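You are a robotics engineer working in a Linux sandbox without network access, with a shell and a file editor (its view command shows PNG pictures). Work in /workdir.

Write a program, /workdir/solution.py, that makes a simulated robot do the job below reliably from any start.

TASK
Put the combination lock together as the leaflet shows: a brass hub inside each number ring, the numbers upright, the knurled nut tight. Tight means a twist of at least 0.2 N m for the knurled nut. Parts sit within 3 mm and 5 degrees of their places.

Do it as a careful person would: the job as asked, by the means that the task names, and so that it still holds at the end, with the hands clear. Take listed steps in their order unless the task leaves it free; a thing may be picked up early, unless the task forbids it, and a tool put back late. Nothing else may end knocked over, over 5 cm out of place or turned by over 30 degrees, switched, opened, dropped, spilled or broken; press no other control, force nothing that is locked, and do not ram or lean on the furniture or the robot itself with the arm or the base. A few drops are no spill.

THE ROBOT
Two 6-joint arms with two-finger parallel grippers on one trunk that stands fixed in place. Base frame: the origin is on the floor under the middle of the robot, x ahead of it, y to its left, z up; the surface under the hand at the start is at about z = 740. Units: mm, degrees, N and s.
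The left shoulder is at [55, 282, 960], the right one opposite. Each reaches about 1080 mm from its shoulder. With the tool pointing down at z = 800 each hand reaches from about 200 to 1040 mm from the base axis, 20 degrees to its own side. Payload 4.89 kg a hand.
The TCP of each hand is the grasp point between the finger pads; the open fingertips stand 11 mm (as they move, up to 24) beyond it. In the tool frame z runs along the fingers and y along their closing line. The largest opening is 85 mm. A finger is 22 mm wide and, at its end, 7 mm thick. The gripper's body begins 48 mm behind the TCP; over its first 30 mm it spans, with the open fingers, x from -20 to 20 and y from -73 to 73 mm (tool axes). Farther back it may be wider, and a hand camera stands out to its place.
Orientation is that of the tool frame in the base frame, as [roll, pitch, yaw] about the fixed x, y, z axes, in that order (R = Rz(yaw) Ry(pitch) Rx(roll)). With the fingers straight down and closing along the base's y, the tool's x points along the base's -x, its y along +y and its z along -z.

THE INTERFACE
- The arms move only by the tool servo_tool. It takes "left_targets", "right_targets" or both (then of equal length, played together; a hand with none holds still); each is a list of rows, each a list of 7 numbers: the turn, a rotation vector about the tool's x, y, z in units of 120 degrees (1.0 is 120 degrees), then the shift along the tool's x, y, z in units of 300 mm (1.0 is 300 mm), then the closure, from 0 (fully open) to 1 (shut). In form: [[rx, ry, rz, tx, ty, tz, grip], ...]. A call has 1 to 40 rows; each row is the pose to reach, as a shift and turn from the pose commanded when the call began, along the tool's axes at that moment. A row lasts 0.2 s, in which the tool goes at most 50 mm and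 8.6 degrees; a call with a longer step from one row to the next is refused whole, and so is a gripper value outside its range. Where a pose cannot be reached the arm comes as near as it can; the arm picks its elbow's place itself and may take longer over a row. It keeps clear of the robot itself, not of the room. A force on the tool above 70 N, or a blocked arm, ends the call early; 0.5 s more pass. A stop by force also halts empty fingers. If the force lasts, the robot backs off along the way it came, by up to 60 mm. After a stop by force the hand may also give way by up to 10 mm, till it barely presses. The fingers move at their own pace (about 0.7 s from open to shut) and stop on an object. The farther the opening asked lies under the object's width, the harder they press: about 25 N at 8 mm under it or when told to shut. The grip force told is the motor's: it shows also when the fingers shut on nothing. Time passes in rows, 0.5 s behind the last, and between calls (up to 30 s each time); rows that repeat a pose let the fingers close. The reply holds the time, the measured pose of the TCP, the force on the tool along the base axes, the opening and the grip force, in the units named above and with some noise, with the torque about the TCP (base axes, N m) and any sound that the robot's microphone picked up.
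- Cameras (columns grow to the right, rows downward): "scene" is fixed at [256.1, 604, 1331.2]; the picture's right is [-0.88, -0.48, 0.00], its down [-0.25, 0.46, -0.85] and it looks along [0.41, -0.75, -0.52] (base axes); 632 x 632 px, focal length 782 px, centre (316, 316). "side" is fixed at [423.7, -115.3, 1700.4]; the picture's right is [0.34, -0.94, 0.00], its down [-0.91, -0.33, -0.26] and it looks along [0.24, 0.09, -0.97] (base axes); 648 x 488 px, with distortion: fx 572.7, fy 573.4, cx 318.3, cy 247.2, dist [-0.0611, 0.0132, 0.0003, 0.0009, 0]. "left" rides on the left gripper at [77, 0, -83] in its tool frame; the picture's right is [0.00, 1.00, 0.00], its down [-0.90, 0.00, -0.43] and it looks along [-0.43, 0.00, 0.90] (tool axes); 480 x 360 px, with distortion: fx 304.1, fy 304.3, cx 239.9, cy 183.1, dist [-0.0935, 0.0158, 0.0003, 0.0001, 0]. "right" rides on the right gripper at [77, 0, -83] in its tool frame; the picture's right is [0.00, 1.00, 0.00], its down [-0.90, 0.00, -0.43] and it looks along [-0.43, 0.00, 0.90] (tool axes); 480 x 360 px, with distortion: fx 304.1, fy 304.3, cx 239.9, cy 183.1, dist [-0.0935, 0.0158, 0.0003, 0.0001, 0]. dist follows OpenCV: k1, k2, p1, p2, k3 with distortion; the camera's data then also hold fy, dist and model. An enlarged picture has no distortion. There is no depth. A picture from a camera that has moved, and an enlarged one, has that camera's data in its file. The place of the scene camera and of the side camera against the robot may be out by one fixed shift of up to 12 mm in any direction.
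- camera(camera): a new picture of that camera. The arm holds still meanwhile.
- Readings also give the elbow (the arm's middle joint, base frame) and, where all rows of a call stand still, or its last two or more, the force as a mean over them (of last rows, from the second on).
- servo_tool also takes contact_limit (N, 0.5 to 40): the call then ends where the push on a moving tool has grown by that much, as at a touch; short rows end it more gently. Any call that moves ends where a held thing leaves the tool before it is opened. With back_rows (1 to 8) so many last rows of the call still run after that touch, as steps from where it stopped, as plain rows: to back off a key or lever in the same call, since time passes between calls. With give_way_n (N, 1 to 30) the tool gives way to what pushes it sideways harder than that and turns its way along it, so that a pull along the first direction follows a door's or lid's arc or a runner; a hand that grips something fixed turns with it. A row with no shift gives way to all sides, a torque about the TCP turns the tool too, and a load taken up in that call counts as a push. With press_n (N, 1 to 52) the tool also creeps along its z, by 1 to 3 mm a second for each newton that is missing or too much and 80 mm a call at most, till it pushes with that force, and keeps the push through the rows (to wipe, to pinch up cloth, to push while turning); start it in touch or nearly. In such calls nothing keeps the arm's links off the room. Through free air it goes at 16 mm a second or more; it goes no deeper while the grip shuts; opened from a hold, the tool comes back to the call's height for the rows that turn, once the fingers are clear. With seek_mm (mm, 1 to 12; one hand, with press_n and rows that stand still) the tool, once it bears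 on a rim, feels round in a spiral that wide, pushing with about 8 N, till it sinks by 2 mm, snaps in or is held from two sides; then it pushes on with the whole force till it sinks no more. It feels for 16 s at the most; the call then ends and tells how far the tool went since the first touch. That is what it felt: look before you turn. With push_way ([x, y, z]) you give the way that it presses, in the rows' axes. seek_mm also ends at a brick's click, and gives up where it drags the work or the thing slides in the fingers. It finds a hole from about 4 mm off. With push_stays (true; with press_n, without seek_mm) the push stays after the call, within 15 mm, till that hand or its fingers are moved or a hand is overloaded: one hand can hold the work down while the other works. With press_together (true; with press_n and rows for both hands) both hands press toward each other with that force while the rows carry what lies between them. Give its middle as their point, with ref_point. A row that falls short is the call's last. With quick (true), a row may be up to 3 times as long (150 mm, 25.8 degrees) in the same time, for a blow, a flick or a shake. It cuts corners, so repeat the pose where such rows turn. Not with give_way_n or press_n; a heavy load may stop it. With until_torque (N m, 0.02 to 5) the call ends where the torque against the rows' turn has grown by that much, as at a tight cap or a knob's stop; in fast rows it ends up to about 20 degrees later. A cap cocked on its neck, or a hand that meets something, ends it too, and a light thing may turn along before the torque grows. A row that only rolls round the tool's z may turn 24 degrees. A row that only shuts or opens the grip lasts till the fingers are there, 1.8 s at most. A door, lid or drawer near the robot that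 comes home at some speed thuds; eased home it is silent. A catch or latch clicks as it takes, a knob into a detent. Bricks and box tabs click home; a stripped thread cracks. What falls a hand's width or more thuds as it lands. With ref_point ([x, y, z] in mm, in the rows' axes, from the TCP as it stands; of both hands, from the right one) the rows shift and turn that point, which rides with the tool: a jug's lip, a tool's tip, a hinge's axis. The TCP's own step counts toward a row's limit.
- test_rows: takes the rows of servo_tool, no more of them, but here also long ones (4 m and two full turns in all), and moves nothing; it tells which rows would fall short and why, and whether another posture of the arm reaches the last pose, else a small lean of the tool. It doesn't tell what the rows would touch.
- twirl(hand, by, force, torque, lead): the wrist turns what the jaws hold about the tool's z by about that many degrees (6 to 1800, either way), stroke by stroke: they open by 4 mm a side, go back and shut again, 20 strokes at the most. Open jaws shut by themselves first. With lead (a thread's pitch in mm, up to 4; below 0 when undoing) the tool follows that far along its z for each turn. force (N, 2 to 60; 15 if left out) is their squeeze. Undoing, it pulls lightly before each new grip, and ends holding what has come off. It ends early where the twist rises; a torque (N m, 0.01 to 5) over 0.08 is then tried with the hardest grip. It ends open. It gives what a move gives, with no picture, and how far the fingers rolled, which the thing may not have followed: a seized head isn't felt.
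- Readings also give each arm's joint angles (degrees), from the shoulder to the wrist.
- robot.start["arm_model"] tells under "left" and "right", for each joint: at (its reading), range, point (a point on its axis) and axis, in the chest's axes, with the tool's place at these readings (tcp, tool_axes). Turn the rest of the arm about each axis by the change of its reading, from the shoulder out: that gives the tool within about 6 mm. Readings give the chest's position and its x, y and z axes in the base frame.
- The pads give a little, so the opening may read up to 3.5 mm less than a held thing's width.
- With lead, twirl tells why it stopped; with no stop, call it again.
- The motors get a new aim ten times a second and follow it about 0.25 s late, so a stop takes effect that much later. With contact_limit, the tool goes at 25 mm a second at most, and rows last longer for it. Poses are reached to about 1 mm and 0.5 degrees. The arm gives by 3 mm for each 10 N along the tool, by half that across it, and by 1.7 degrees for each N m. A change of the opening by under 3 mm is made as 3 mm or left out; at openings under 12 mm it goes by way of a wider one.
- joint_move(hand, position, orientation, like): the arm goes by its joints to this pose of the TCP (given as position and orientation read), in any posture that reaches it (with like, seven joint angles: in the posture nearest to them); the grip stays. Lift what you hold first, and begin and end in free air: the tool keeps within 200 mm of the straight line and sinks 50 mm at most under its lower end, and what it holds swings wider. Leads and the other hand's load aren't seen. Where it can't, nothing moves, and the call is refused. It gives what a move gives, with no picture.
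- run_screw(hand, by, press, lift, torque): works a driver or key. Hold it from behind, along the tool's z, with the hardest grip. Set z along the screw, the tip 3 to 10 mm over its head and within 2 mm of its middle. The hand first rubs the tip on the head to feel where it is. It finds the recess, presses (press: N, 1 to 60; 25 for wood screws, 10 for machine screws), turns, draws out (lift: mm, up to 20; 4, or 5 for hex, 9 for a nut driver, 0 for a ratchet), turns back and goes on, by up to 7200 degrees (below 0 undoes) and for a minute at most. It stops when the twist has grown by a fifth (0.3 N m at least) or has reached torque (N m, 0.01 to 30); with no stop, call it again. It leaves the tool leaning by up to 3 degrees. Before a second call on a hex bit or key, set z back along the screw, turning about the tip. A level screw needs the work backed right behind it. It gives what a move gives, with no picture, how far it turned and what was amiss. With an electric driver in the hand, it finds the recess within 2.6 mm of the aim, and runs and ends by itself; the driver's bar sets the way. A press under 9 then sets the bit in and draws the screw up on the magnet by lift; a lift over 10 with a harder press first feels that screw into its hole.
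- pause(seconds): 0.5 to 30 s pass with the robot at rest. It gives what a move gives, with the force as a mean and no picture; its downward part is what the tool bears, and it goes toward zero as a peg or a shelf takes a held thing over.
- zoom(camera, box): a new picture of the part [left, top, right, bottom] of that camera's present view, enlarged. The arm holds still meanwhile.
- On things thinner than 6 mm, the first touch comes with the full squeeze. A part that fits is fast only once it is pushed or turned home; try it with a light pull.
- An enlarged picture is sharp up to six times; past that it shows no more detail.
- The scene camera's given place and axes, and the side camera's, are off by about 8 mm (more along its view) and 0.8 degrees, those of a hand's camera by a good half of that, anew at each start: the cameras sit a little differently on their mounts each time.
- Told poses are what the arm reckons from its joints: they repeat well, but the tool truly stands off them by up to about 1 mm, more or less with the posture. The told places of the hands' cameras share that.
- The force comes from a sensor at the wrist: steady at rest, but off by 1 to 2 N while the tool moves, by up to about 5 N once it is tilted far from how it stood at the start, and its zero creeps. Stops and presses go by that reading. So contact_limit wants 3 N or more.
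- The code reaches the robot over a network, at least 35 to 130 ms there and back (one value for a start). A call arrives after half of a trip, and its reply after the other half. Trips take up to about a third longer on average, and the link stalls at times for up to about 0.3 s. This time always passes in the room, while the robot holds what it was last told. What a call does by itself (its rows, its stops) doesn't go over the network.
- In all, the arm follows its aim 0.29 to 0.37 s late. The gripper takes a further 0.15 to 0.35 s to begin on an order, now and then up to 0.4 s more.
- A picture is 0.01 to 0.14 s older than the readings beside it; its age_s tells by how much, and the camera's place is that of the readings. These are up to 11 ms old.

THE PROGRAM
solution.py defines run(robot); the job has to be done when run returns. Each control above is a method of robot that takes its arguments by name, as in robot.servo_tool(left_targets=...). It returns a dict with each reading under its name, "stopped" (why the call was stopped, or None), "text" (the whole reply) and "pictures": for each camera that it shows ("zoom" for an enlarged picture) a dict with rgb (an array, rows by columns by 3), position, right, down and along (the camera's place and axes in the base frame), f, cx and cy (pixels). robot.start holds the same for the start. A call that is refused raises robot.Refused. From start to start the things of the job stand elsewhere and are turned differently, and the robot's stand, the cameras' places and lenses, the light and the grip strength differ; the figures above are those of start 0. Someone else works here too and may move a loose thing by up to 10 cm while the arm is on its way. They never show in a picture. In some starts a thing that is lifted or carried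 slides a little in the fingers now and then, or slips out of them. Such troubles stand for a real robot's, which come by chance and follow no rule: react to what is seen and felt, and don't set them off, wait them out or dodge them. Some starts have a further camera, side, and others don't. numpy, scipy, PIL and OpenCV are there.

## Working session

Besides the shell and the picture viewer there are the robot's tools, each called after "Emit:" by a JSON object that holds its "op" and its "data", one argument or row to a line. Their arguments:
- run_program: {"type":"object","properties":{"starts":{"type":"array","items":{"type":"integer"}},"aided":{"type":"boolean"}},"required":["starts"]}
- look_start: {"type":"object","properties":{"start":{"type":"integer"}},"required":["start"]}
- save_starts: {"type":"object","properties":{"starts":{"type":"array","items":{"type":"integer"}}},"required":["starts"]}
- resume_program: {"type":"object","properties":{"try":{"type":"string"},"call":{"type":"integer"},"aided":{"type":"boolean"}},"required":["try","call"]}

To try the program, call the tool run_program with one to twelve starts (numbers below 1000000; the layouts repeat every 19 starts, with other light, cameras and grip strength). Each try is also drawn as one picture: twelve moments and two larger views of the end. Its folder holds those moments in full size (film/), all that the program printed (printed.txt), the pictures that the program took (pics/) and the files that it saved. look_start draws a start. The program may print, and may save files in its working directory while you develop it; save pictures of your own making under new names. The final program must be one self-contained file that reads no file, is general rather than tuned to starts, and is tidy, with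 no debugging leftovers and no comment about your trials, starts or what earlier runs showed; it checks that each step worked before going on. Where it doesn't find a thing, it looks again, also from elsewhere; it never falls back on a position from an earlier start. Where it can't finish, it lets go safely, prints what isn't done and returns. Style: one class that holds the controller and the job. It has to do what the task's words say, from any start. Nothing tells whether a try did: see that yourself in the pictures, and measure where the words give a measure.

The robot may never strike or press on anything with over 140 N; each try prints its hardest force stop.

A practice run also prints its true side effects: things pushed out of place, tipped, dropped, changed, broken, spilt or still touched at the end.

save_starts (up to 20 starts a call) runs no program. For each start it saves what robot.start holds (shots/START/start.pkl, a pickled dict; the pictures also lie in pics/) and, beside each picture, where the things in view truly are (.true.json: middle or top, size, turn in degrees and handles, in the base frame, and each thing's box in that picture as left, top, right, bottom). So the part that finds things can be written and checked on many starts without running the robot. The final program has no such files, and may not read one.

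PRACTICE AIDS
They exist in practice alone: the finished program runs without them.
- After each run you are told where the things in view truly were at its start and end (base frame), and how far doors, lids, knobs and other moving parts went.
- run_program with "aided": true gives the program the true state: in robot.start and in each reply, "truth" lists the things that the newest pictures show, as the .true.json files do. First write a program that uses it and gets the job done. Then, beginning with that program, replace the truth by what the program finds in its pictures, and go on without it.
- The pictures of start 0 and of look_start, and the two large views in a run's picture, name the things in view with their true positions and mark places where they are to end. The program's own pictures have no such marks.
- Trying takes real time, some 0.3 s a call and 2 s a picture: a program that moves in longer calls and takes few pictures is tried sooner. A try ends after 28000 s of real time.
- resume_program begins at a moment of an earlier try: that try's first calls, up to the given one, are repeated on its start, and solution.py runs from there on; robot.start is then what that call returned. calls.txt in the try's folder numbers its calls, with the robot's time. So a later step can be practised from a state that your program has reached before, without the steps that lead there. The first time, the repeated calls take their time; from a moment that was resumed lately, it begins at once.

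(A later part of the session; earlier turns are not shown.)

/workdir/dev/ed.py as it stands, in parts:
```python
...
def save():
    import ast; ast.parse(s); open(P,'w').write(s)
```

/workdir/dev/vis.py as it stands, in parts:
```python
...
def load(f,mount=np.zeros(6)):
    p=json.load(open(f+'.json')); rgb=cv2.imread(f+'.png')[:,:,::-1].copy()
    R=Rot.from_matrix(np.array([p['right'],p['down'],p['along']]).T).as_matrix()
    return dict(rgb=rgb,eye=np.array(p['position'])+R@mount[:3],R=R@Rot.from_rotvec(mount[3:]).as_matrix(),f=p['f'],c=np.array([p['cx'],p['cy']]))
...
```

View /workdir/runs/020_start25/film.png

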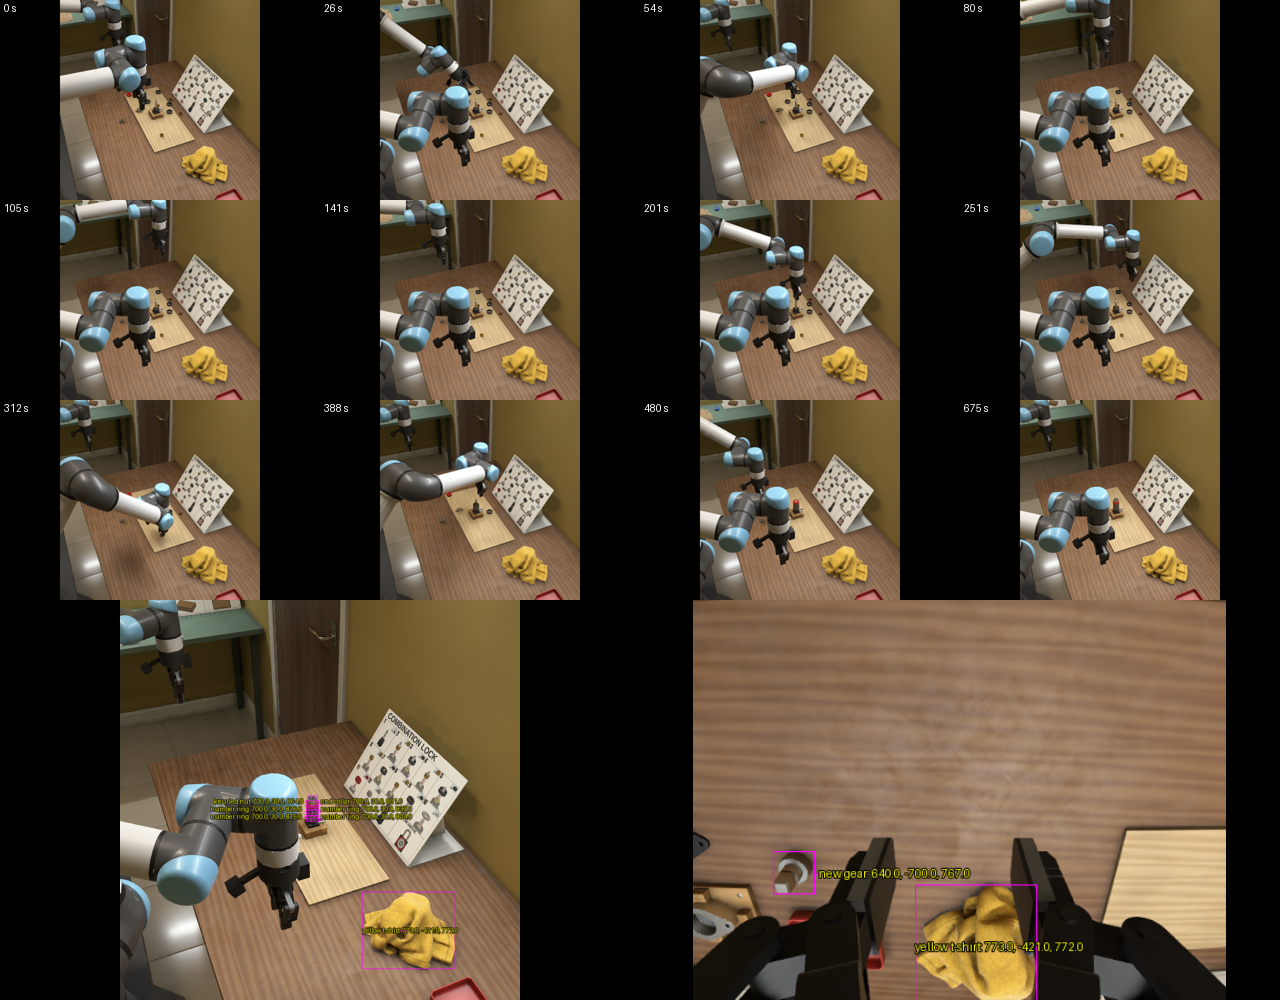

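```bash
cd /workdir; ls runs/020_start25 runs/020_start25/film; ls runs/020_start25/pics | wc -l; ls runs/020_start25/pics | tail -8; head -5 runs/020_start25/calls.txt | cut -c1-300
```

```text
runs/020_start25:
calls.txt
film
film.png
pics
printed.txt
solution.py

runs/020_start25/film:
00_0s.png
01_26s.png
02_54s.png
03_80s.png
04_105s.png
05_141s.png
06_201s.png
07_251s.png
08_312s.png
09_388s.png
10_480s.png
11_675s.png
184
312_zoom.json
312_zoom.png
313_zoom.json
313_zoom.png
316_zoom.json
316_zoom.png
326_zoom.json
326_zoom.png
1 1.9 s servo_tool
2 4.1 s servo_tool
3 7.1 s servo_tool
4 7.2 s zoom
5 10.1 s servo_tool
```

```bash
cd /workdir; grep zoom runs/020_start25/calls.txt | awk '$2>300 && $2<385' | tr '\n' ';'; echo; ls runs/020_start25/pics/*.png | sed 's/.*\///' | tr '\n' ' '; cat dev/mont.py
```

```text
151 300.6 s zoom;155 309.9 s zoom;162 320.8 s zoom;163 321.2 s zoom;169 331.0 s zoom;173 340.6 s zoom;180 351.4 s zoom;181 351.9 s zoom;187 361.8 s zoom;190 366.1 s zoom;195 378.9 s zoom;
000_left.png 000_right.png 000_scene.png 000_side.png 005_zoom.png 007_zoom.png 010_zoom.png 012_zoom.png 016_zoom.png 019_zoom.png 021_zoom.png 024_zoom.png 026_zoom.png 029_zoom.png 033_zoom.png 035_zoom.png 039_zoom.png 042_zoom.png 044_zoom.png 047_zoom.png 049_zoom.png 052_zoom.png 056_zoom.png 058_zoom.png 061_zoom.png 062_zoom.png 063_zoom.png 064_zoom.png 065_zoom.png 066_zoom.png 068_zoom.png 070_zoom.png 074_zoom.png 078_zoom.png 082_zoom.png 085_zoom.png 086_zoom.png 087_zoom.png 088_zoom.png 089_zoom.png 092_zoom.png 096_zoom.png 097_zoom.png 102_zoom.png 106_zoom.png 114_zoom.png 115_zoom.png 122_zoom.png 126_zoom.png 134_zoom.png 135_zoom.png 142_zoom.png 145_zoom.png 153_zoom.png 154_zoom.png 161_zoom.png 162_zoom.png 164_zoom.png 167_zoom.png 175_zoom.png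 176_zoom.png 183_zoom.png 187_zoom.png 195_zoom.png 196_zoom.png 203_zoom.png 207_zoom.png 215_zoom.png 216_zoom.png 222_zoom.png 225_zoom.png 231_zoom.png 239_zoom.png 240_zoom.png 246_zoom.png 249_zoom.png 257_zoom.png 258_zoom.png 264_zoom.png 269_zoom.png 276_zoom.png 277_zoom.png 283_zoom.png 287_zoom.png 294_zoom.png 295_zoom.png 301_zoom.png 305_zoom.png 312_zoom.png 313_zoom.png 316_zoom.png 326_zoom.png import sys,glob
from PIL import Image, ImageDraw
def mont(files,cols=4,w=480,h=360,out='/tmp/m.png'):
    rows=(len(files)+cols-1)//cols
    W=Image.new('RGB',(w*cols,h*rows))
    for i,f in enumerate(files):
        im=Image.open(f).convert('RGB') if isinstance(f,str) else Image.fromarray(f)
        k=min(w/im.width,h/im.height)
        if abs(k-1)>.01: im=im.resize((int(im.width*k),int(im.height*k)),Image.LANCZOS)
        if isinstance(f,str): ImageDraw.Draw(im).text((2,2),f.split('/')[-1][:-4],fill=(255,255,0))
        W.paste(im,((i%cols)*w,(i//cols)*h))
    W.save(out)
if __name__=='__main__':
    mont(sys.argv[3:],int(sys.argv[1]),int(sys.argv[2]),int(sys.argv[2])*3//4)
```

```bash
cd /workdir/runs/020_start25/pics; python /workdir/dev/mont.py 4 360 183_zoom.png 187_zoom.png 195_zoom.png 203_zoom.png 222_zoom.png 246_zoom.png 283_zoom.png 326_zoom.png
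```

```text
(no output)
```

View /tmp/m.png

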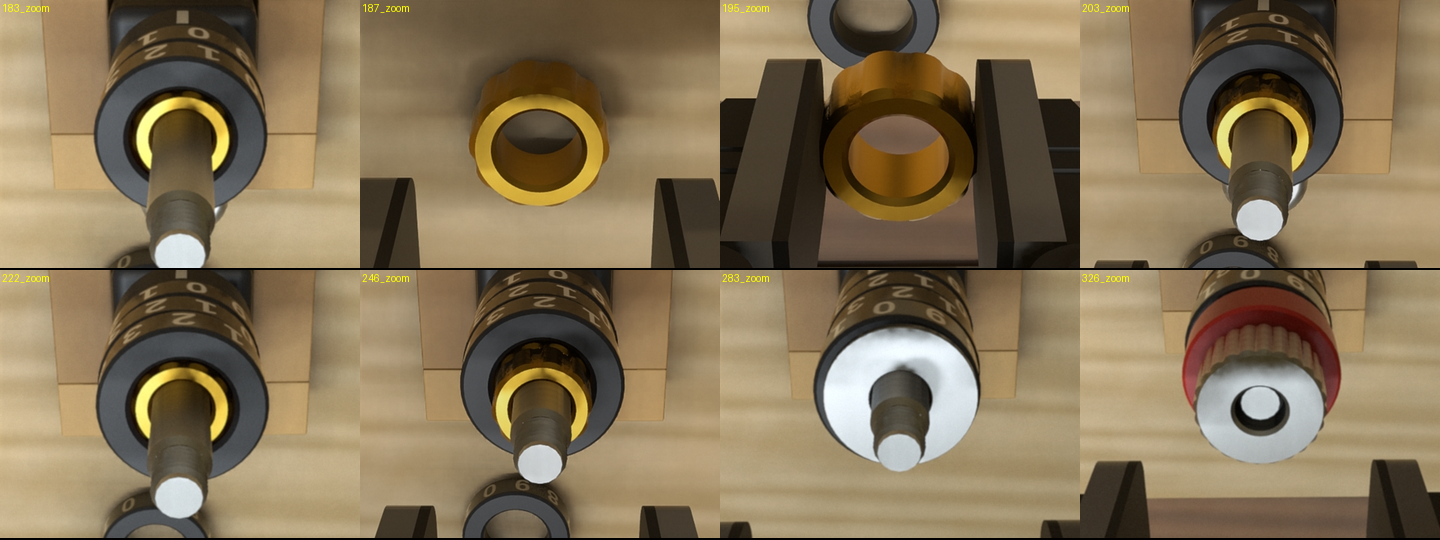

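Emit:
{"op": "run_program", "data": {
  "starts": [21,26,29,32,33,34,35,36,37,104729,350017,777777]
}}

```text
start 21: the program ran to its end; ended at 607 s after 268 calls; force stops 0; side effects: none; picture: runs/021_start21/film.png
truly, at the start (base frame, mm): brass hub middle [758.0, 42.0, 754.0], turned -80.0 degrees; number ring middle [636.0, 331.0, 754.0], turned -178.0 degrees; brass hub middle [613.0, 188.0, 754.0], turned 33.0 degrees; number ring middle [778.0, 359.0, 752.0], turned -20.0 degrees; brass hub middle [624.0, -17.0, 754.0], turned 64.0 degrees; number ring middle [688.0, 263.0, 754.0], turned 30.0 degrees; brass hub middle [716.0, 75.0, 754.0], turned -54.0 degrees; number ring middle [739.0, 184.0, 754.0], turned 94.0 degrees; thrust washer middle [570.0, 205.0, 759.0], turned -90.0 degrees; end collar middle [454.0, 90.0, 746.0], turned 16.0 degrees; knurled nut middle [458.0, 253.0, 747.0], turned -168.0 degrees; lock barrel middle [665.0, 130.0, 808.0], turned -90.0 degrees; lock board middle [650.0, 130.0, 757.0], turned -90.0 degrees; yellow t-shirt middle [723.0, -321.0, 772.0], its own corners (two of the hem, then the upper outer ends) [[644.0, -325.0, 741.0], [716.0, -317.0, 741.0], [772.0, -419.0, 741.0], [668.0, -244.0, 741.0]], the middle of its top edge [807.0, -343.0, 745.0], 20% lying open
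truly, at the end (base frame, mm): brass hub middle [650.0, 130.0, 826.0], turned -81.0 degrees; number ring middle [650.0, 130.0, 804.0], turned -178.0 degrees; brass hub middle [650.0, 130.0, 837.0], turned 82.0 degrees; number ring middle [651.0, 130.0, 837.0], turned -23.0 degrees; brass hub middle [650.0, 130.0, 815.0], turned 67.0 degrees; number ring middle [651.0, 130.0, 826.0], turned 29.0 degrees; brass hub middle [650.0, 130.0, 804.0], turned -56.0 degrees; number ring middle [651.0, 130.0, 815.0], turned 94.0 degrees; thrust washer middle [650.0, 130.0, 844.0], turned -89.0 degrees; end collar middle [650.0, 130.0, 851.0], turned 23.0 degrees; knurled nut middle [650.0, 130.0, 864.0], turned 155.0 degrees; new gear middle [590.0, -600.0, 767.0], turned -90.0 degrees; yellow t-shirt middle [723.0, -321.0, 772.0], its own corners (two of the hem, then the upper outer ends) [[644.0, -325.0, 741.0], [716.0, -317.0, 741.0], [772.0, -419.0, 741.0], [668.0, -244.0, 741.0]], the middle of its top edge [807.0, -343.0, 745.0], 20% lying open; scrap tray middle [730.0, -560.0, 752.0], turned -90.0 degrees
The lock is put together and the nut is tight.

start 26: the program ran to its end; ended at 660 s after 287 calls; force stops 0; side effects: none; picture: runs/021_start26/film.png
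truly, at the start (base frame, mm): brass hub middle [900.0, -5.0, 745.0], turned 9.0 degrees; number ring middle [737.0, 129.0, 754.0], turned 87.0 degrees; brass hub middle [879.0, -81.0, 750.0], turned 38.0 degrees; number ring middle [822.0, 137.0, 754.0], turned -100.0 degrees; brass hub middle [823.0, 71.0, 754.0], turned 18.0 degrees; number ring middle [790.0, -33.0, 754.0], turned -57.0 degrees; brass hub middle [867.0, -152.0, 754.0], turned 30.0 degrees; number ring middle [711.0, 226.0, 754.0], turned 133.0 degrees; thrust washer middle [670.0, 105.0, 759.0], turned -90.0 degrees; end collar middle [565.0, -152.0, 746.0], turned 102.0 degrees; knurled nut middle [527.0, -52.0, 747.0], turned -46.0 degrees; yellow t-shirt middle [823.0, -420.0, 772.0], its own corners (two of the hem, then the upper outer ends) [[744.0, -425.0, 741.0], [816.0, -416.0, 741.0], [872.0, -519.0, 741.0], [768.0, -343.0, 741.0]], the middle of its top edge [907.0, -443.0, 745.0], 20% lying open; lock barrel middle [765.0, 30.0, 808.0], turned -90.0 degrees
truly, at the end (base frame, mm): brass hub middle [749.0, 30.0, 826.0], turned 8.0 degrees; number ring middle [750.0, 31.0, 804.0], turned 86.0 degrees; brass hub middle [750.0, 31.0, 837.0], turned 21.0 degrees; number ring middle [750.0, 31.0, 815.0], turned -101.0 degrees; brass hub middle [750.0, 31.0, 804.0], turned 21.0 degrees; number ring middle [750.0, 31.0, 837.0], turned -23.0 degrees; brass hub middle [750.0, 30.0, 815.0], turned 20.0 degrees; number ring middle [750.0, 30.0, 826.0], turned 132.0 degrees; thrust washer middle [750.0, 31.0, 844.0], turned -92.0 degrees; end collar middle [750.0, 31.0, 851.0], turned 100.0 degrees; knurled nut middle [750.0, 30.0, 864.0], turned -77.0 degrees
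The lock is put together and the nut is tight.

start 29: the program ran to its end; ended at 637 s after 290 calls; force stops 0; side effects: none; picture: runs/021_start29/film.png
truly, at the start (base frame, mm): brass hub middle [573.0, 155.0, 754.0], turned -85.0 degrees; number ring middle [561.0, 263.0, 754.0], turned -44.0 degrees; brass hub middle [700.0, -128.0, 754.0], turned 13.0 degrees; number ring middle [696.0, -15.0, 754.0], turned -174.0 degrees; brass hub middle [627.0, -93.0, 754.0], turned 89.0 degrees; number ring middle [747.0, 201.0, 745.0], turned -87.0 degrees; brass hub middle [614.0, -141.0, 754.0], turned 152.0 degrees; number ring middle [725.0, 144.0, 753.0], turned 81.0 degrees; thrust washer middle [520.0, 155.0, 759.0], turned -90.0 degrees; end collar middle [425.0, 107.0, 746.0], turned 99.0 degrees; knurled nut middle [474.0, -138.0, 753.0], turned 68.0 degrees; lock barrel middle [615.0, 80.0, 808.0], turned -90.0 degrees; lock board middle [600.0, 80.0, 757.0], turned -90.0 degrees; lock leaflet middle [886.0, 62.0, 873.0], turned -90.0 degrees; yellow t-shirt middle [673.0, -371.0, 772.0], its own corners (two of the hem, then the upper outer ends) [[594.0, -375.0, 741.0], [666.0, -367.0, 741.0], [722.0, -469.0, 741.0], [618.0, -294.0, 741.0]], the middle of its top edge [757.0, -393.0, 745.0], 20% lying open
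truly, at the end (base frame, mm): brass hub middle [600.0, 81.0, 837.0], turned -66.0 degrees; number ring middle [599.0, 81.0, 804.0], turned -43.0 degrees; brass hub middle [600.0, 80.0, 815.0], turned 13.0 degrees; number ring middle [599.0, 81.0, 815.0], turned -174.0 degrees; brass hub middle [600.0, 80.0, 826.0], turned 89.0 degrees; number ring middle [599.0, 81.0, 826.0], turned -97.0 degrees; brass hub middle [600.0, 81.0, 804.0], turned 157.0 degrees; number ring middle [599.0, 81.0, 837.0], turned 82.0 degrees; thrust washer middle [599.0, 81.0, 844.0], turned -89.0 degrees; end collar middle [600.0, 81.0, 851.0], turned 100.0 degrees; knurled nut middle [600.0, 80.0, 864.0], turned 41.0 degrees; new gear middle [540.0, -650.0, 767.0], turned -90.0 degrees; yellow t-shirt middle [673.0, -371.0, 772.0], its own corners (two of the hem, then the upper outer ends) [[594.0, -375.0, 741.0], [666.0, -367.0, 741.0], [722.0, -469.0, 741.0], [618.0, -294.0, 741.0]], the middle of its top edge [757.0, -393.0, 745.0], 20% lying open; scrap tray middle [680.0, -610.0, 752.0], turned -90.0 degrees
Trouble: the ring is no longer where it was.
The lock is put together and the nut is tight.

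start 32: the program ran to its end; ended at 689 s after 300 calls; force stops 0; side effects: none; picture: runs/021_start32/film.png
truly, at the start (base frame, mm): brass hub middle [602.0, -142.0, 754.0], turned -31.0 degrees; number ring middle [707.0, 201.0, 754.0], turned -99.0 degrees; brass hub middle [728.0, -196.0, 750.0], turned 64.0 degrees; number ring middle [687.0, 52.0, 754.0], turned 39.0 degrees; brass hub middle [709.0, -16.0, 754.0], turned -10.0 degrees; number ring middle [626.0, 109.0, 754.0], turned -3.0 degrees; brass hub middle [623.0, -186.0, 754.0], turned -132.0 degrees; number ring middle [734.0, 128.0, 750.0], turned -143.0 degrees; thrust washer middle [520.0, 105.0, 759.0], turned -90.0 degrees; end collar middle [538.0, 224.0, 755.0], turned -147.0 degrees; knurled nut middle [536.0, -38.0, 756.0], turned -116.0 degrees; yellow t-shirt middle [673.0, -421.0, 772.0], its own corners (two of the hem, then the upper outer ends) [[594.0, -425.0, 741.0], [666.0, -417.0, 741.0], [722.0, -519.0, 741.0], [618.0, -344.0, 741.0]], the middle of its top edge [757.0, -443.0, 745.0], 20% lying open; lock barrel middle [615.0, 30.0, 808.0], turned -90.0 degrees; lock board middle [600.0, 30.0, 757.0], turned -90.0 degrees; scrap tray middle [680.0, -660.0, 752.0], turned -90.0 degrees; lock leaflet middle [875.0, 78.0, 873.0], turned -90.0 degrees
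truly, at the end (base frame, mm): brass hub middle [600.0, 30.0, 826.0], turned -22.0 degrees; number ring middle [600.0, 30.0, 804.0], turned -100.0 degrees; brass hub middle [600.0, 30.0, 837.0], turned 69.0 degrees; number ring middle [601.0, 30.0, 815.0], turned 50.0 degrees; brass hub middle [600.0, 30.0, 804.0], turned -11.0 degrees; number ring middle [600.0, 29.0, 826.0], turned -21.0 degrees; brass hub middle [600.0, 30.0, 815.0], turned -131.0 degrees; number ring middle [600.0, 31.0, 837.0], turned -145.0 degrees; thrust washer middle [600.0, 31.0, 844.0], turned -90.0 degrees; end collar middle [600.0, 30.0, 851.0], turned -147.0 degrees; knurled nut middle [600.0, 30.0, 864.0], turned -149.0 degrees; yellow t-shirt middle [673.0, -421.0, 772.0], its own corners (two of the hem, then the upper outer ends) [[594.0, -425.0, 741.0], [666.0, -417.0, 741.0], [722.0, -519.0, 741.0], [618.0, -344.0, 741.0]], the middle of its top edge [757.0, -443.0, 745.0], 20% lying open; new gear middle [540.0, -700.0, 767.0], turned -90.0 degrees; scrap tray middle [680.0, -660.0, 752.0], turned -90.0 degrees
Trouble: the hub is no longer where it was.
The lock is put together and the nut is tight.

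start 33: the program ran to its end; ended at 617 s after 268 calls; force stops 0; side effects: none; picture: runs/021_start33/film.png
truly, at the start (base frame, mm): brass hub middle [780.0, 184.0, 749.0], turned -74.0 degrees; number ring middle [622.0, 60.0, 754.0], turned -21.0 degrees; brass hub middle [731.0, 60.0, 754.0], turned 9.0 degrees; number ring middle [691.0, 218.0, 754.0], turned -155.0 degrees; brass hub middle [756.0, -99.0, 754.0], turned -126.0 degrees; number ring middle [727.0, 281.0, 754.0], turned 45.0 degrees; brass hub middle [792.0, 109.0, 745.0], turned -16.0 degrees; number ring middle [633.0, 358.0, 754.0], turned 2.0 degrees; thrust washer middle [570.0, 205.0, 759.0], turned -90.0 degrees; end collar middle [517.0, 83.0, 751.0], turned 16.0 degrees; knurled nut middle [476.0, 187.0, 747.0], turned -73.0 degrees; yellow t-shirt middle [723.0, -321.0, 772.0], its own corners (two of the hem, then the upper outer ends) [[644.0, -325.0, 741.0], [716.0, -317.0, 741.0], [772.0, -419.0, 741.0], [668.0, -244.0, 741.0]], the middle of its top edge [807.0, -343.0, 745.0], 20% lying open; lock barrel middle [665.0, 130.0, 808.0], turned -90.0 degrees; lock board middle [650.0, 130.0, 757.0], turned -90.0 degrees
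truly, at the end (base frame, mm): brass hub middle [650.0, 130.0, 837.0], turned -70.0 degrees; number ring middle [650.0, 129.0, 837.0], turned 48.0 degrees; brass hub middle [650.0, 130.0, 815.0], turned 8.0 degrees; number ring middle [650.0, 130.0, 826.0], turned -166.0 degrees; brass hub middle [650.0, 130.0, 826.0], turned -127.0 degrees; number ring middle [650.0, 130.0, 804.0], turned 44.0 degrees; brass hub middle [650.0, 130.0, 804.0], turned -23.0 degrees; number ring middle [650.0, 130.0, 815.0], turned 0.0 degrees; thrust washer middle [650.0, 130.0, 844.0], turned -93.0 degrees; end collar middle [650.0, 130.0, 851.0], turned 14.0 degrees; knurled nut middle [650.0, 130.0, 864.0], turned -104.0 degrees; new gear middle [590.0, -600.0, 767.0], turned -90.0 degrees; yellow t-shirt middle [723.0, -321.0, 772.0], its own corners (two of the hem, then the upper outer ends) [[644.0, -325.0, 741.0], [716.0, -317.0, 741.0], [772.0, -419.0, 741.0], [668.0, -244.0, 741.0]], the middle of its top edge [807.0, -343.0, 745.0], 20% lying open; scrap tray middle [730.0, -560.0, 752.0], turned -90.0 degrees
The lock is put together and the nut is tight.

start 34: the program ran to its end; ended at 643 s after 292 calls; force stops 0; side effects: none; picture: runs/021_start34/film.png
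truly, at the start (base frame, mm): brass hub middle [763.0, -34.0, 754.0], turned -50.0 degrees; number ring middle [676.0, 192.0, 754.0], turned -167.0 degrees; brass hub middle [724.0, 14.0, 754.0], turned 93.0 degrees; number ring middle [798.0, 215.0, 745.0], turned 60.0 degrees; brass hub middle [683.0, 71.0, 754.0], turned -126.0 degrees; number ring middle [743.0, 79.0, 754.0], turned -117.0 degrees; brass hub middle [650.0, -94.0, 754.0], turned -65.0 degrees; number ring middle [713.0, 318.0, 754.0], turned 32.0 degrees; thrust washer middle [570.0, 205.0, 759.0], turned -90.0 degrees; end collar middle [447.0, 66.0, 746.0], turned -132.0 degrees; knurled nut middle [558.0, 280.0, 756.0], turned 120.0 degrees; yellow t-shirt middle [723.0, -321.0, 772.0], its own corners (two of the hem, then the upper outer ends) [[644.0, -325.0, 741.0], [716.0, -317.0, 741.0], [772.0, -419.0, 741.0], [668.0, -244.0, 741.0]], the middle of its top edge [807.0, -343.0, 745.0], 20% lying open; lock barrel middle [665.0, 130.0, 808.0], turned -90.0 degrees; lock board middle [650.0, 130.0, 757.0], turned -90.0 degrees
truly, at the end (base frame, mm): brass hub middle [650.0, 130.0, 815.0], turned -52.0 degrees; number ring middle [650.0, 130.0, 837.0], turned 91.0 degrees; brass hub middle [650.0, 130.0, 826.0], turned 111.0 degrees; number ring middle [650.0, 130.0, 815.0], turned 58.0 degrees; brass hub middle [650.0, 130.0, 837.0], turned 155.0 degrees; number ring middle [650.0, 130.0, 826.0], turned -114.0 degrees; brass hub middle [650.0, 130.0, 804.0], turned -68.0 degrees; number ring middle [650.0, 130.0, 804.0], turned 29.0 degrees; thrust washer middle [650.0, 130.0, 844.0], turned -84.0 degrees; end collar middle [650.0, 130.0, 851.0], turned -135.0 degrees; knurled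 nut middle [650.0, 130.0, 864.0], turned 92.0 degrees; new gear middle [590.0, -600.0, 767.0], turned -90.0 degrees; yellow t-shirt middle [723.0, -321.0, 772.0], its own corners (two of the hem, then the upper outer ends) [[644.0, -325.0, 741.0], [716.0, -317.0, 741.0], [772.0, -419.0, 741.0], [668.0, -244.0, 741.0]], the middle of its top edge [807.0, -343.0, 745.0], 20% lying open; scrap tray middle [730.0, -560.0, 752.0], turned -90.0 degrees
Trouble: the hub is no longer where it was.
The lock is put together and the nut is tight.

start 35: the program ran to its end; ended at 718 s after 311 calls; force stops 0; side effects: none; picture: runs/021_start35/film.png
truly, at the start (base frame, mm): brass hub middle [581.0, -144.0, 754.0], turned 146.0 degrees; number ring middle [641.0, 175.0, 754.0], turned -22.0 degrees; brass hub middle [713.0, 52.0, 754.0], turned -130.0 degrees; number ring middle [649.0, 292.0, 754.0], turned 93.0 degrees; brass hub middle [633.0, -123.0, 754.0], turned 66.0 degrees; number ring middle [571.0, 134.0, 754.0], turned -90.0 degrees; brass hub middle [740.0, -48.0, 745.0], turned -4.0 degrees; number ring middle [568.0, 264.0, 754.0], turned -160.0 degrees; thrust washer middle [520.0, 155.0, 759.0], turned -90.0 degrees; end collar middle [417.0, 156.0, 746.0], turned 96.0 degrees; knurled nut middle [559.0, -82.0, 756.0], turned -132.0 degrees; yellow t-shirt middle [673.0, -371.0, 772.0], its own corners (two of the hem, then the upper outer ends) [[594.0, -375.0, 741.0], [666.0, -367.0, 741.0], [722.0, -469.0, 741.0], [618.0, -294.0, 741.0]], the middle of its top edge [757.0, -393.0, 745.0], 20% lying open; lock barrel middle [615.0, 80.0, 808.0], turned -90.0 degrees; lock board middle [600.0, 80.0, 757.0], turned -90.0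 degrees; lock leaflet middle [872.0, 83.0, 873.0], turned -92.0 degrees
truly, at the end (base frame, mm): brass hub middle [600.0, 80.0, 804.0], turned 154.0 degrees; number ring middle [601.0, 81.0, 804.0], turned -24.0 degrees; brass hub middle [600.0, 80.0, 826.0], turned -132.0 degrees; number ring middle [601.0, 79.0, 826.0], turned 91.0 degrees; brass hub middle [600.0, 80.0, 815.0], turned 66.0 degrees; number ring middle [600.0, 79.0, 837.0], turned -29.0 degrees; brass hub middle [600.0, 80.0, 837.0], turned -6.0 degrees; number ring middle [601.0, 80.0, 815.0], turned -159.0 degrees; thrust washer middle [600.0, 80.0, 844.0], turned -92.0 degrees; end collar middle [600.0, 80.0, 851.0], turned 94.0 degrees; knurled nut middle [600.0, 80.0, 864.0], turned -149.0 degrees; new gear middle [540.0, -650.0, 767.0], turned -90.0 degrees; yellow t-shirt middle [673.0, -371.0, 772.0], its own corners (two of the hem, then the upper outer ends) [[594.0, -375.0, 741.0], [666.0, -367.0, 741.0], [722.0, -469.0, 741.0], [618.0, -294.0, 741.0]], the middle of its top edge [757.0, -393.0, 745.0], 20% lying open; scrap tray middle [680.0, -610.0, 752.0], turned -90.0 degrees
Trouble: the hub is no longer where it was.
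The lock is put together and the nut is tight.

start 36: the program ran to its end; ended at 741 s after 312 calls; force stops 0; side effects: none; picture: runs/021_start36/film.png
truly, at the start (base frame, mm): brass hub middle [667.0, -44.0, 754.0], turned -153.0 degrees; number ring middle [662.0, 99.0, 754.0], turned 165.0 degrees; brass hub middle [739.0, -74.0, 745.0], turned 89.0 degrees; number ring middle [717.0, 103.0, 754.0], turned 89.0 degrees; brass hub middle [745.0, 52.0, 745.0], turned -97.0 degrees; number ring middle [598.0, -25.0, 754.0], turned 25.0 degrees; brass hub middle [732.0, -128.0, 750.0], turned 88.0 degrees; number ring middle [748.0, 168.0, 745.0], turned 5.0 degrees; thrust washer middle [520.0, 105.0, 759.0], turned -90.0 degrees; end collar middle [426.0, 190.0, 746.0], turned -40.0 degrees; knurled nut middle [436.0, -1.0, 747.0], turned 148.0 degrees; lock barrel middle [615.0, 30.0, 808.0], turned -90.0 degrees; yellow t-shirt middle [673.0, -421.0, 772.0], its own corners (two of the hem, then the upper outer ends) [[594.0, -425.0, 741.0], [666.0, -417.0, 741.0], [722.0, -519.0, 741.0], [618.0, -344.0, 741.0]], the middle of its top edge [757.0, -443.0, 745.0], 20% lying open; lock board middle [600.0, 30.0, 757.0], turned -90.0 degrees
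truly, at the end (base frame, mm): brass hub middle [600.0, 30.0, 804.0], turned -157.0 degrees; number ring middle [600.0, 30.0, 804.0], turned 165.0 degrees; brass hub middle [600.0, 30.0, 815.0], turned 89.0 degrees; number ring middle [600.0, 30.0, 815.0], turned 89.0 degrees; brass hub middle [600.0, 30.0, 826.0], turned -105.0 degrees; number ring middle [600.0, 30.0, 837.0], turned -66.0 degrees; brass hub middle [600.0, 30.0, 837.0], turned 157.0 degrees; number ring middle [601.0, 30.0, 826.0], turned 6.0 degrees; thrust washer middle [601.0, 30.0, 844.0], turned -90.0 degrees; end collar middle [600.0, 30.0, 851.0], turned -40.0 degrees; knurled nut middle [600.0, 30.0, 864.0], turned 124.0 degrees; yellow t-shirt middle [673.0, -421.0, 772.0], its own corners (two of the hem, then the upper outer ends) [[594.0, -425.0, 741.0], [666.0, -417.0, 741.0], [722.0, -519.0, 741.0], [618.0, -344.0, 741.0]], the middle of its top edge [757.0, -443.0, 745.0], 20% lying open; new gear middle [540.0, -700.0, 767.0], turned -90.0 degrees; scrap tray middle [680.0, -660.0, 752.0], turned -90.0 degrees
Trouble: the hub is no longer where it was.
The lock is put together and the nut is tight.

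start 37: the program ran to its end; ended at 664 s after 274 calls; force stops 0; side effects: none; picture: runs/021_start37/film.png
truly, at the start (base frame, mm): brass hub middle [614.0, 151.0, 754.0], turned -106.0 degrees; number ring middle [670.0, 89.0, 754.0], turned 166.0 degrees; brass hub middle [747.0, -48.0, 754.0], turned -5.0 degrees; number ring middle [767.0, 76.0, 754.0], turned -62.0 degrees; brass hub middle [804.0, -163.0, 745.0], turned -65.0 degrees; number ring middle [681.0, 188.0, 754.0], turned 75.0 degrees; brass hub middle [719.0, -154.0, 754.0], turned -161.0 degrees; number ring middle [777.0, 213.0, 752.0], turned 83.0 degrees; thrust washer middle [570.0, 105.0, 759.0], turned -90.0 degrees; end collar middle [551.0, -226.0, 755.0], turned 37.0 degrees; knurled nut middle [484.0, -96.0, 747.0], turned 39.0 degrees; lock barrel middle [665.0, 30.0, 808.0], turned -90.0 degrees; lock board middle [650.0, 30.0, 757.0], turned -90.0 degrees; yellow t-shirt middle [723.0, -421.0, 772.0], its own corners (two of the hem, then the upper outer ends) [[644.0, -425.0, 741.0], [716.0, -417.0, 741.0], [772.0, -519.0, 741.0], [668.0, -344.0, 741.0]], the middle of its top edge [807.0, -443.0, 745.0], 20% lying open
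truly, at the end (base frame, mm): brass hub middle [651.0, 30.0, 804.0], turned -116.0 degrees; number ring middle [650.0, 30.0, 826.0], turned 63.0 degrees; brass hub middle [650.0, 30.0, 826.0], turned -9.0 degrees; number ring middle [651.0, 30.0, 815.0], turned -71.0 degrees; brass hub middle [650.0, 30.0, 837.0], turned -70.0 degrees; number ring middle [651.0, 30.0, 804.0], turned 72.0 degrees; brass hub middle [651.0, 30.0, 815.0], turned -160.0 degrees; number ring middle [650.0, 29.0, 837.0], turned 77.0 degrees; thrust washer middle [651.0, 30.0, 844.0], turned -97.0 degrees; end collar middle [651.0, 30.0, 851.0], turned 30.0 degrees; knurled nut middle [650.0, 30.0, 864.0], turned 12.0 degrees; new gear middle [590.0, -700.0, 767.0], turned -90.0 degrees; yellow t-shirt middle [723.0, -421.0, 772.0], its own corners (two of the hem, then the upper outer ends) [[644.0, -425.0, 741.0], [716.0, -417.0, 741.0], [772.0, -519.0, 741.0], [668.0, -344.0, 741.0]], the middle of its top edge [807.0, -443.0, 745.0], 20% lying open
The lock is put together and the nut is tight.

start 104729: the program ran to its end; ended at 614 s after 281 calls; force stops 0; side effects: none; picture: runs/021_start104729/film.png
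truly, at the start (base frame, mm): brass hub middle [684.0, 125.0, 754.0], turned -60.0 degrees; number ring middle [568.0, -93.0, 754.0], turned 1.0 degrees; brass hub middle [659.0, -85.0, 754.0], turned 55.0 degrees; number ring middle [749.0, 133.0, 745.0], turned -61.0 degrees; brass hub middle [747.0, 71.0, 745.0], turned -61.0 degrees; number ring middle [646.0, 67.0, 754.0], turned 10.0 degrees; brass hub middle [680.0, 1.0, 754.0], turned -136.0 degrees; number ring middle [737.0, -26.0, 750.0], turned -141.0 degrees; thrust washer middle [520.0, 55.0, 759.0], turned -90.0 degrees; end collar middle [526.0, 206.0, 755.0], turned 147.0 degrees; knurled nut middle [544.0, -164.0, 756.0], turned -45.0 degrees; lock barrel middle [615.0, -20.0, 808.0], turned -90.0 degrees; yellow t-shirt middle [673.0, -471.0, 772.0], its own corners (two of the hem, then the upper outer ends) [[594.0, -475.0, 741.0], [666.0, -467.0, 741.0], [722.0, -569.0, 741.0], [618.0, -394.0, 741.0]], the middle of its top edge [757.0, -493.0, 745.0], 20% lying open; lock board middle [600.0, -20.0, 757.0], turned -90.0 degrees; lock leaflet middle [884.0, -20.0, 873.0], turned -90.0 degrees
truly, at the end (base frame, mm): brass hub middle [600.0, -20.0, 804.0], turned -70.0 degrees; number ring middle [600.0, -20.0, 826.0], turned -40.0 degrees; brass hub middle [600.0, -20.0, 826.0], turned 54.0 degrees; number ring middle [600.0, -20.0, 815.0], turned -63.0 degrees; brass hub middle [600.0, -20.0, 815.0], turned -70.0 degrees; number ring middle [600.0, -20.0, 804.0], turned 9.0 degrees; brass hub middle [600.0, -20.0, 837.0], turned -126.0 degrees; number ring middle [600.0, -21.0, 837.0], turned -144.0 degrees; thrust washer middle [600.0, -20.0, 844.0], turned -91.0 degrees; end collar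 middle [600.0, -20.0, 851.0], turned 146.0 degrees; knurled nut middle [600.0, -20.0, 864.0], turned -67.0 degrees; yellow t-shirt middle [673.0, -471.0, 772.0], its own corners (two of the hem, then the upper outer ends) [[594.0, -475.0, 741.0], [666.0, -467.0, 741.0], [722.0, -569.0, 741.0], [618.0, -394.0, 741.0]], the middle of its top edge [757.0, -493.0, 745.0], 20% lying open; new gear middle [540.0, -750.0, 767.0], turned -90.0 degrees
The lock is put together and the nut is tight.

start 350017: the program ran to its end; ended at 749 s after 326 calls; force stops 0; side effects: none; picture: runs/021_start350017/film.png
truly, at the start (base frame, mm): brass hub middle [614.0, 151.0, 754.0], turned -106.0 degrees; number ring middle [670.0, 89.0, 754.0], turned 166.0 degrees; brass hub middle [747.0, -48.0, 754.0], turned -5.0 degrees; number ring middle [767.0, 76.0, 754.0], turned -62.0 degrees; brass hub middle [804.0, -163.0, 745.0], turned -65.0 degrees; number ring middle [681.0, 188.0, 754.0], turned 75.0 degrees; brass hub middle [719.0, -154.0, 754.0], turned -161.0 degrees; number ring middle [777.0, 213.0, 752.0], turned 83.0 degrees; thrust washer middle [570.0, 105.0, 759.0], turned -90.0 degrees; end collar middle [551.0, -226.0, 755.0], turned 37.0 degrees; knurled nut middle [484.0, -96.0, 747.0], turned 39.0 degrees; lock barrel middle [665.0, 30.0, 808.0], turned -90.0 degrees; yellow t-shirt middle [723.0, -421.0, 772.0], its own corners (two of the hem, then the upper outer ends) [[644.0, -425.0, 741.0], [716.0, -417.0, 741.0], [772.0, -519.0, 741.0], [668.0, -344.0, 741.0]], the middle of its top edge [807.0, -443.0, 745.0], 20% lying open; lock board middle [650.0, 30.0, 757.0], turned -90.0 degrees
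truly, at the end (base frame, mm): brass hub middle [650.0, 30.0, 804.0], turned -114.0 degrees; number ring middle [650.0, 31.0, 837.0], turned 66.0 degrees; brass hub middle [650.0, 30.0, 815.0], turned -6.0 degrees; number ring middle [650.0, 30.0, 815.0], turned -70.0 degrees; brass hub middle [650.0, 30.0, 837.0], turned 21.0 degrees; number ring middle [650.0, 30.0, 804.0], turned 73.0 degrees; brass hub middle [650.0, 30.0, 826.0], turned -128.0 degrees; number ring middle [650.0, 30.0, 826.0], turned 80.0 degrees; thrust washer middle [650.0, 30.0, 844.0], turned -78.0 degrees; end collar middle [650.0, 30.0, 851.0], turned 21.0 degrees; knurled nut middle [650.0, 30.0, 864.0], turned 20.0 degrees; new gear middle [590.0, -700.0, 767.0], turned -90.0 degrees; yellow t-shirt middle [723.0, -421.0, 772.0], its own corners (two of the hem, then the upper outer ends) [[644.0, -425.0, 741.0], [716.0, -417.0, 741.0], [772.0, -519.0, 741.0], [668.0, -344.0, 741.0]], the middle of its top edge [807.0, -443.0, 745.0], 20% lying open
Trouble: stopped in row 6 (right hand): the held thing left the tool; the commanded pose is now the measured one.
Trouble: the hub is no longer where it was.
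The lock is put together and the nut is tight.

start 777777: the program ran to its end; ended at 635 s after 276 calls; force stops 0; side effects: none; picture: runs/021_start777777/film.png
truly, at the start (base frame, mm): brass hub middle [615.0, -69.0, 754.0], turned 1.0 degrees; number ring middle [781.0, 109.0, 751.0], turned -169.0 degrees; brass hub middle [682.0, 91.0, 754.0], turned -7.0 degrees; number ring middle [638.0, 44.0, 754.0], turned -12.0 degrees; brass hub middle [759.0, -126.0, 754.0], turned -51.0 degrees; number ring middle [750.0, -2.0, 754.0], turned 163.0 degrees; brass hub middle [792.0, -55.0, 745.0], turned 42.0 degrees; number ring middle [795.0, 207.0, 745.0], turned 163.0 degrees; thrust washer middle [570.0, 55.0, 759.0], turned -90.0 degrees; end collar middle [496.0, -229.0, 746.0], turned 163.0 degrees; knurled nut middle [455.0, -88.0, 747.0], turned 179.0 degrees; lock barrel middle [665.0, -20.0, 808.0], turned -90.0 degrees; yellow t-shirt middle [723.0, -471.0, 772.0], its own corners (two of the hem, then the upper outer ends) [[644.0, -475.0, 741.0], [716.0, -467.0, 741.0], [772.0, -569.0, 741.0], [668.0, -394.0, 741.0]], the middle of its top edge [807.0, -493.0, 745.0], 20% lying open; lock board middle [650.0, -20.0, 757.0], turned -90.0 degrees; lock leaflet middle [934.0, -20.0, 873.0], turned -90.0 degrees
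truly, at the end (base frame, mm): brass hub middle [650.0, -20.0, 837.0], turned 92.0 degrees; number ring middle [651.0, -20.0, 826.0], turned -167.0 degrees; brass hub middle [650.0, -20.0, 804.0], turned -7.0 degrees; number ring middle [651.0, -20.0, 837.0], turned -82.0 degrees; brass hub middle [650.0, -20.0, 826.0], turned -50.0 degrees; number ring middle [650.0, -19.0, 815.0], turned 174.0 degrees; brass hub middle [650.0, -20.0, 815.0], turned 43.0 degrees; number ring middle [650.0, -19.0, 804.0], turned 160.0 degrees; thrust washer middle [650.0, -20.0, 844.0], turned -90.0 degrees; end collar middle [650.0, -20.0, 851.0], turned 157.0 degrees; knurled nut middle [650.0, -20.0, 864.0], turned 148.0 degrees; yellow t-shirt middle [723.0, -471.0, 772.0], its own corners (two of the hem, then the upper outer ends) [[644.0, -475.0, 741.0], [716.0, -467.0, 741.0], [772.0, -569.0, 741.0], [668.0, -394.0, 741.0]], the middle of its top edge [807.0, -493.0, 745.0], 20% lying open; new gear middle [590.0, -750.0, 767.0], turned -90.0 degrees
The lock is put together and the nut is tight.
```

```bash
cd /workdir; cat runs/020_start25/pics/283_zoom.json | head -c 600; echo; cat > dev/stack.py <<'E'
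import sys,glob,json,numpy as np,cv2
sys.path.insert(0,'/workdir/dev')
from PIL import Image, ImageDraw
tiles=[]
for d in sorted(sum([glob.glob(f'/workdir/runs/{a}*') for a in sys.argv[1:]],[])):
    js=sorted(glob.glob(d+'/pics/*_zoom.json')); J=[json.load(open(j)) for j in js]
    last=np.array(J[-1]['position'])
    same=[j for j,m in zip(js,J) if np.linalg.norm(np.array(m['position'])-last)<5]
    f=same[-4] if len(same)>=4 else same[-1]
    im=Image.open(f[:-4]+'png').convert('RGB'); w,h=im.size
    im=im.crop((w//4,0,3*w//4,h//2)).rotate(180).resize((260,195),Image.LANCZOS)
    im=Image.fromarray((255*(np.array(im)/255.)**0.65).astype(np.uint8))
    ImageDraw.Draw(im).text((2,2),d.split('_')[-1]+f' n={len(same)}',fill=(255,0,0)); tiles.append(im)
W=Image.new('RGB',(260*6,195*((len(tiles)+5)//6)))
for i,t in enumerate(tiles): W.paste(t,((i%6)*260,(i//6)*195))
W.save('/tmp/m.png')
E
python dev/stack.py 020 021
```

```text
{"position": [625.1, 28.8, 1006.3], "right": [0.0006, 1.0, -0.0005], "down": [0.9048, -0.0003, 0.4258], "along": [0.4258, -0.0007, -0.9048], "f": 1039.7, "cx": 255.3, "cy": 140.9, "age_s": 0.045}
```

View /tmp/m.png

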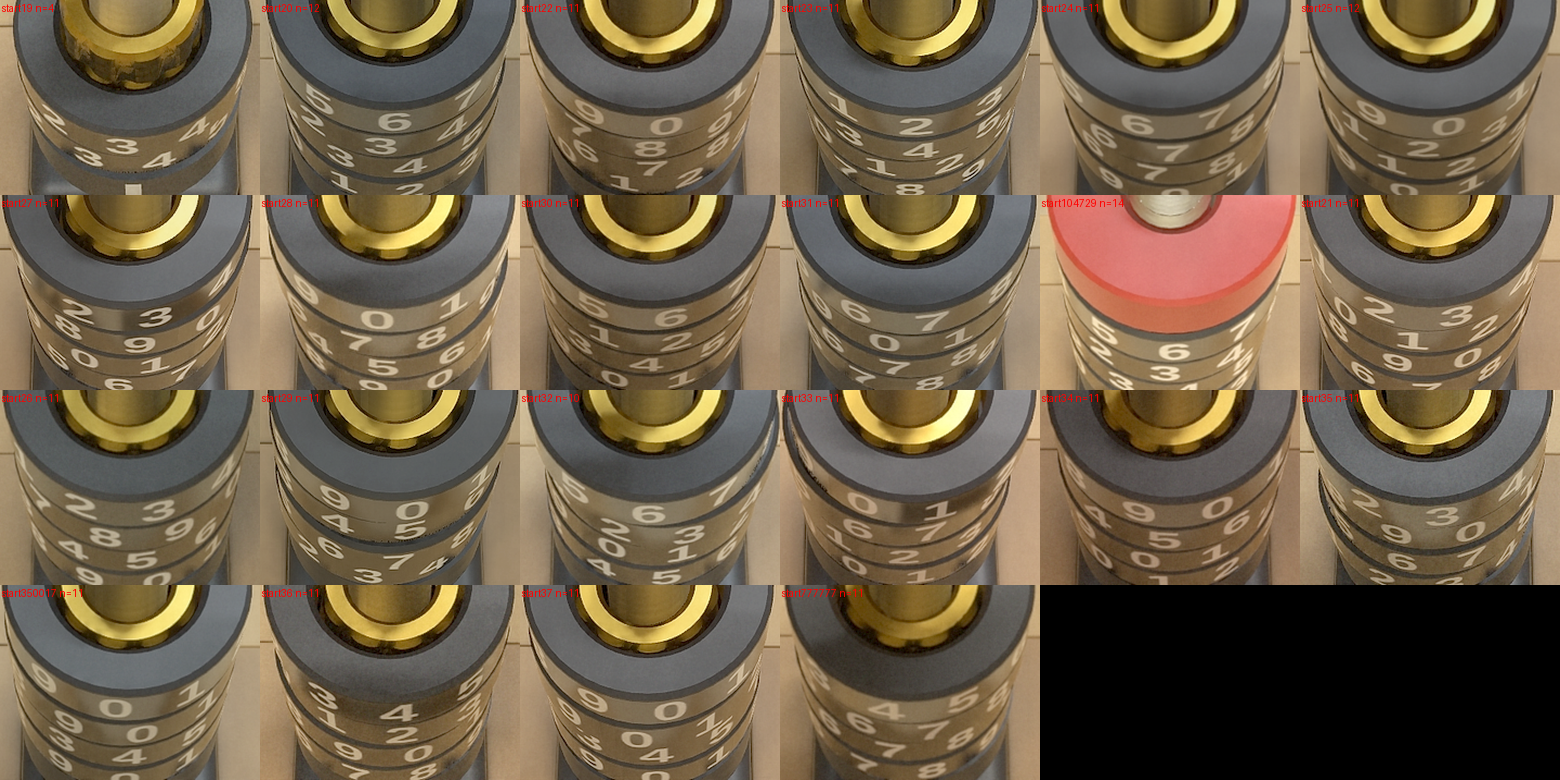

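```bash
cd /workdir; tail -32 runs/021_start104729/calls.txt | awk '{printf "%s:%s:%s ", $1,$2,$4}'; echo; ls runs/020_start19/pics/*.png | tail -20 | sed 's/.*\///' | tr '\n' ' '; python /workdir/dev/mont.py 6 260 $(ls runs/020_start19/pics/*zoom.png | tail -18 | head -6) $(ls runs/021_start104729/pics/*zoom.png | tail -12)
```

```text
250:413.0:servo_tool 251:415.5:servo_tool 252:417.6:servo_tool 253:417.6:zoom 254:419.4:servo_tool 255:421.0:servo_tool 256:422.5:servo_tool 257:424.6:servo_tool 258:426.3:servo_tool 259:427.3:servo_tool 260:427.4:zoom 261:427.8:zoom 262:429.4:servo_tool 263:430.8:servo_tool 264:430.9:zoom 265:432.5:servo_tool 266:433.8:servo_tool 267:434.8:servo_tool 268:434.9:zoom 269:435.1:zoom 270:437.8:servo_tool 271:438.9:servo_tool 272:440.7:servo_tool 273:442.2:servo_tool 274:505.6:twirl 275:569.6:twirl 276:606.4:twirl 277:607.9:servo_tool 278:609.2:servo_tool 279:610.2:servo_tool 280:610.3:zoom 281:613.7:servo_tool 
245_zoom.png 248_zoom.png 249_zoom.png 253_zoom.png 261_zoom.png 262_zoom.png 268_zoom.png 271_zoom.png 279_zoom.png 280_zoom.png 286_zoom.png 289_zoom.png 297_zoom.png 298_zoom.png 304_zoom.png 308_zoom.png 316_zoom.png 317_zoom.png 320_zoom.png 330_zoom.png 
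```

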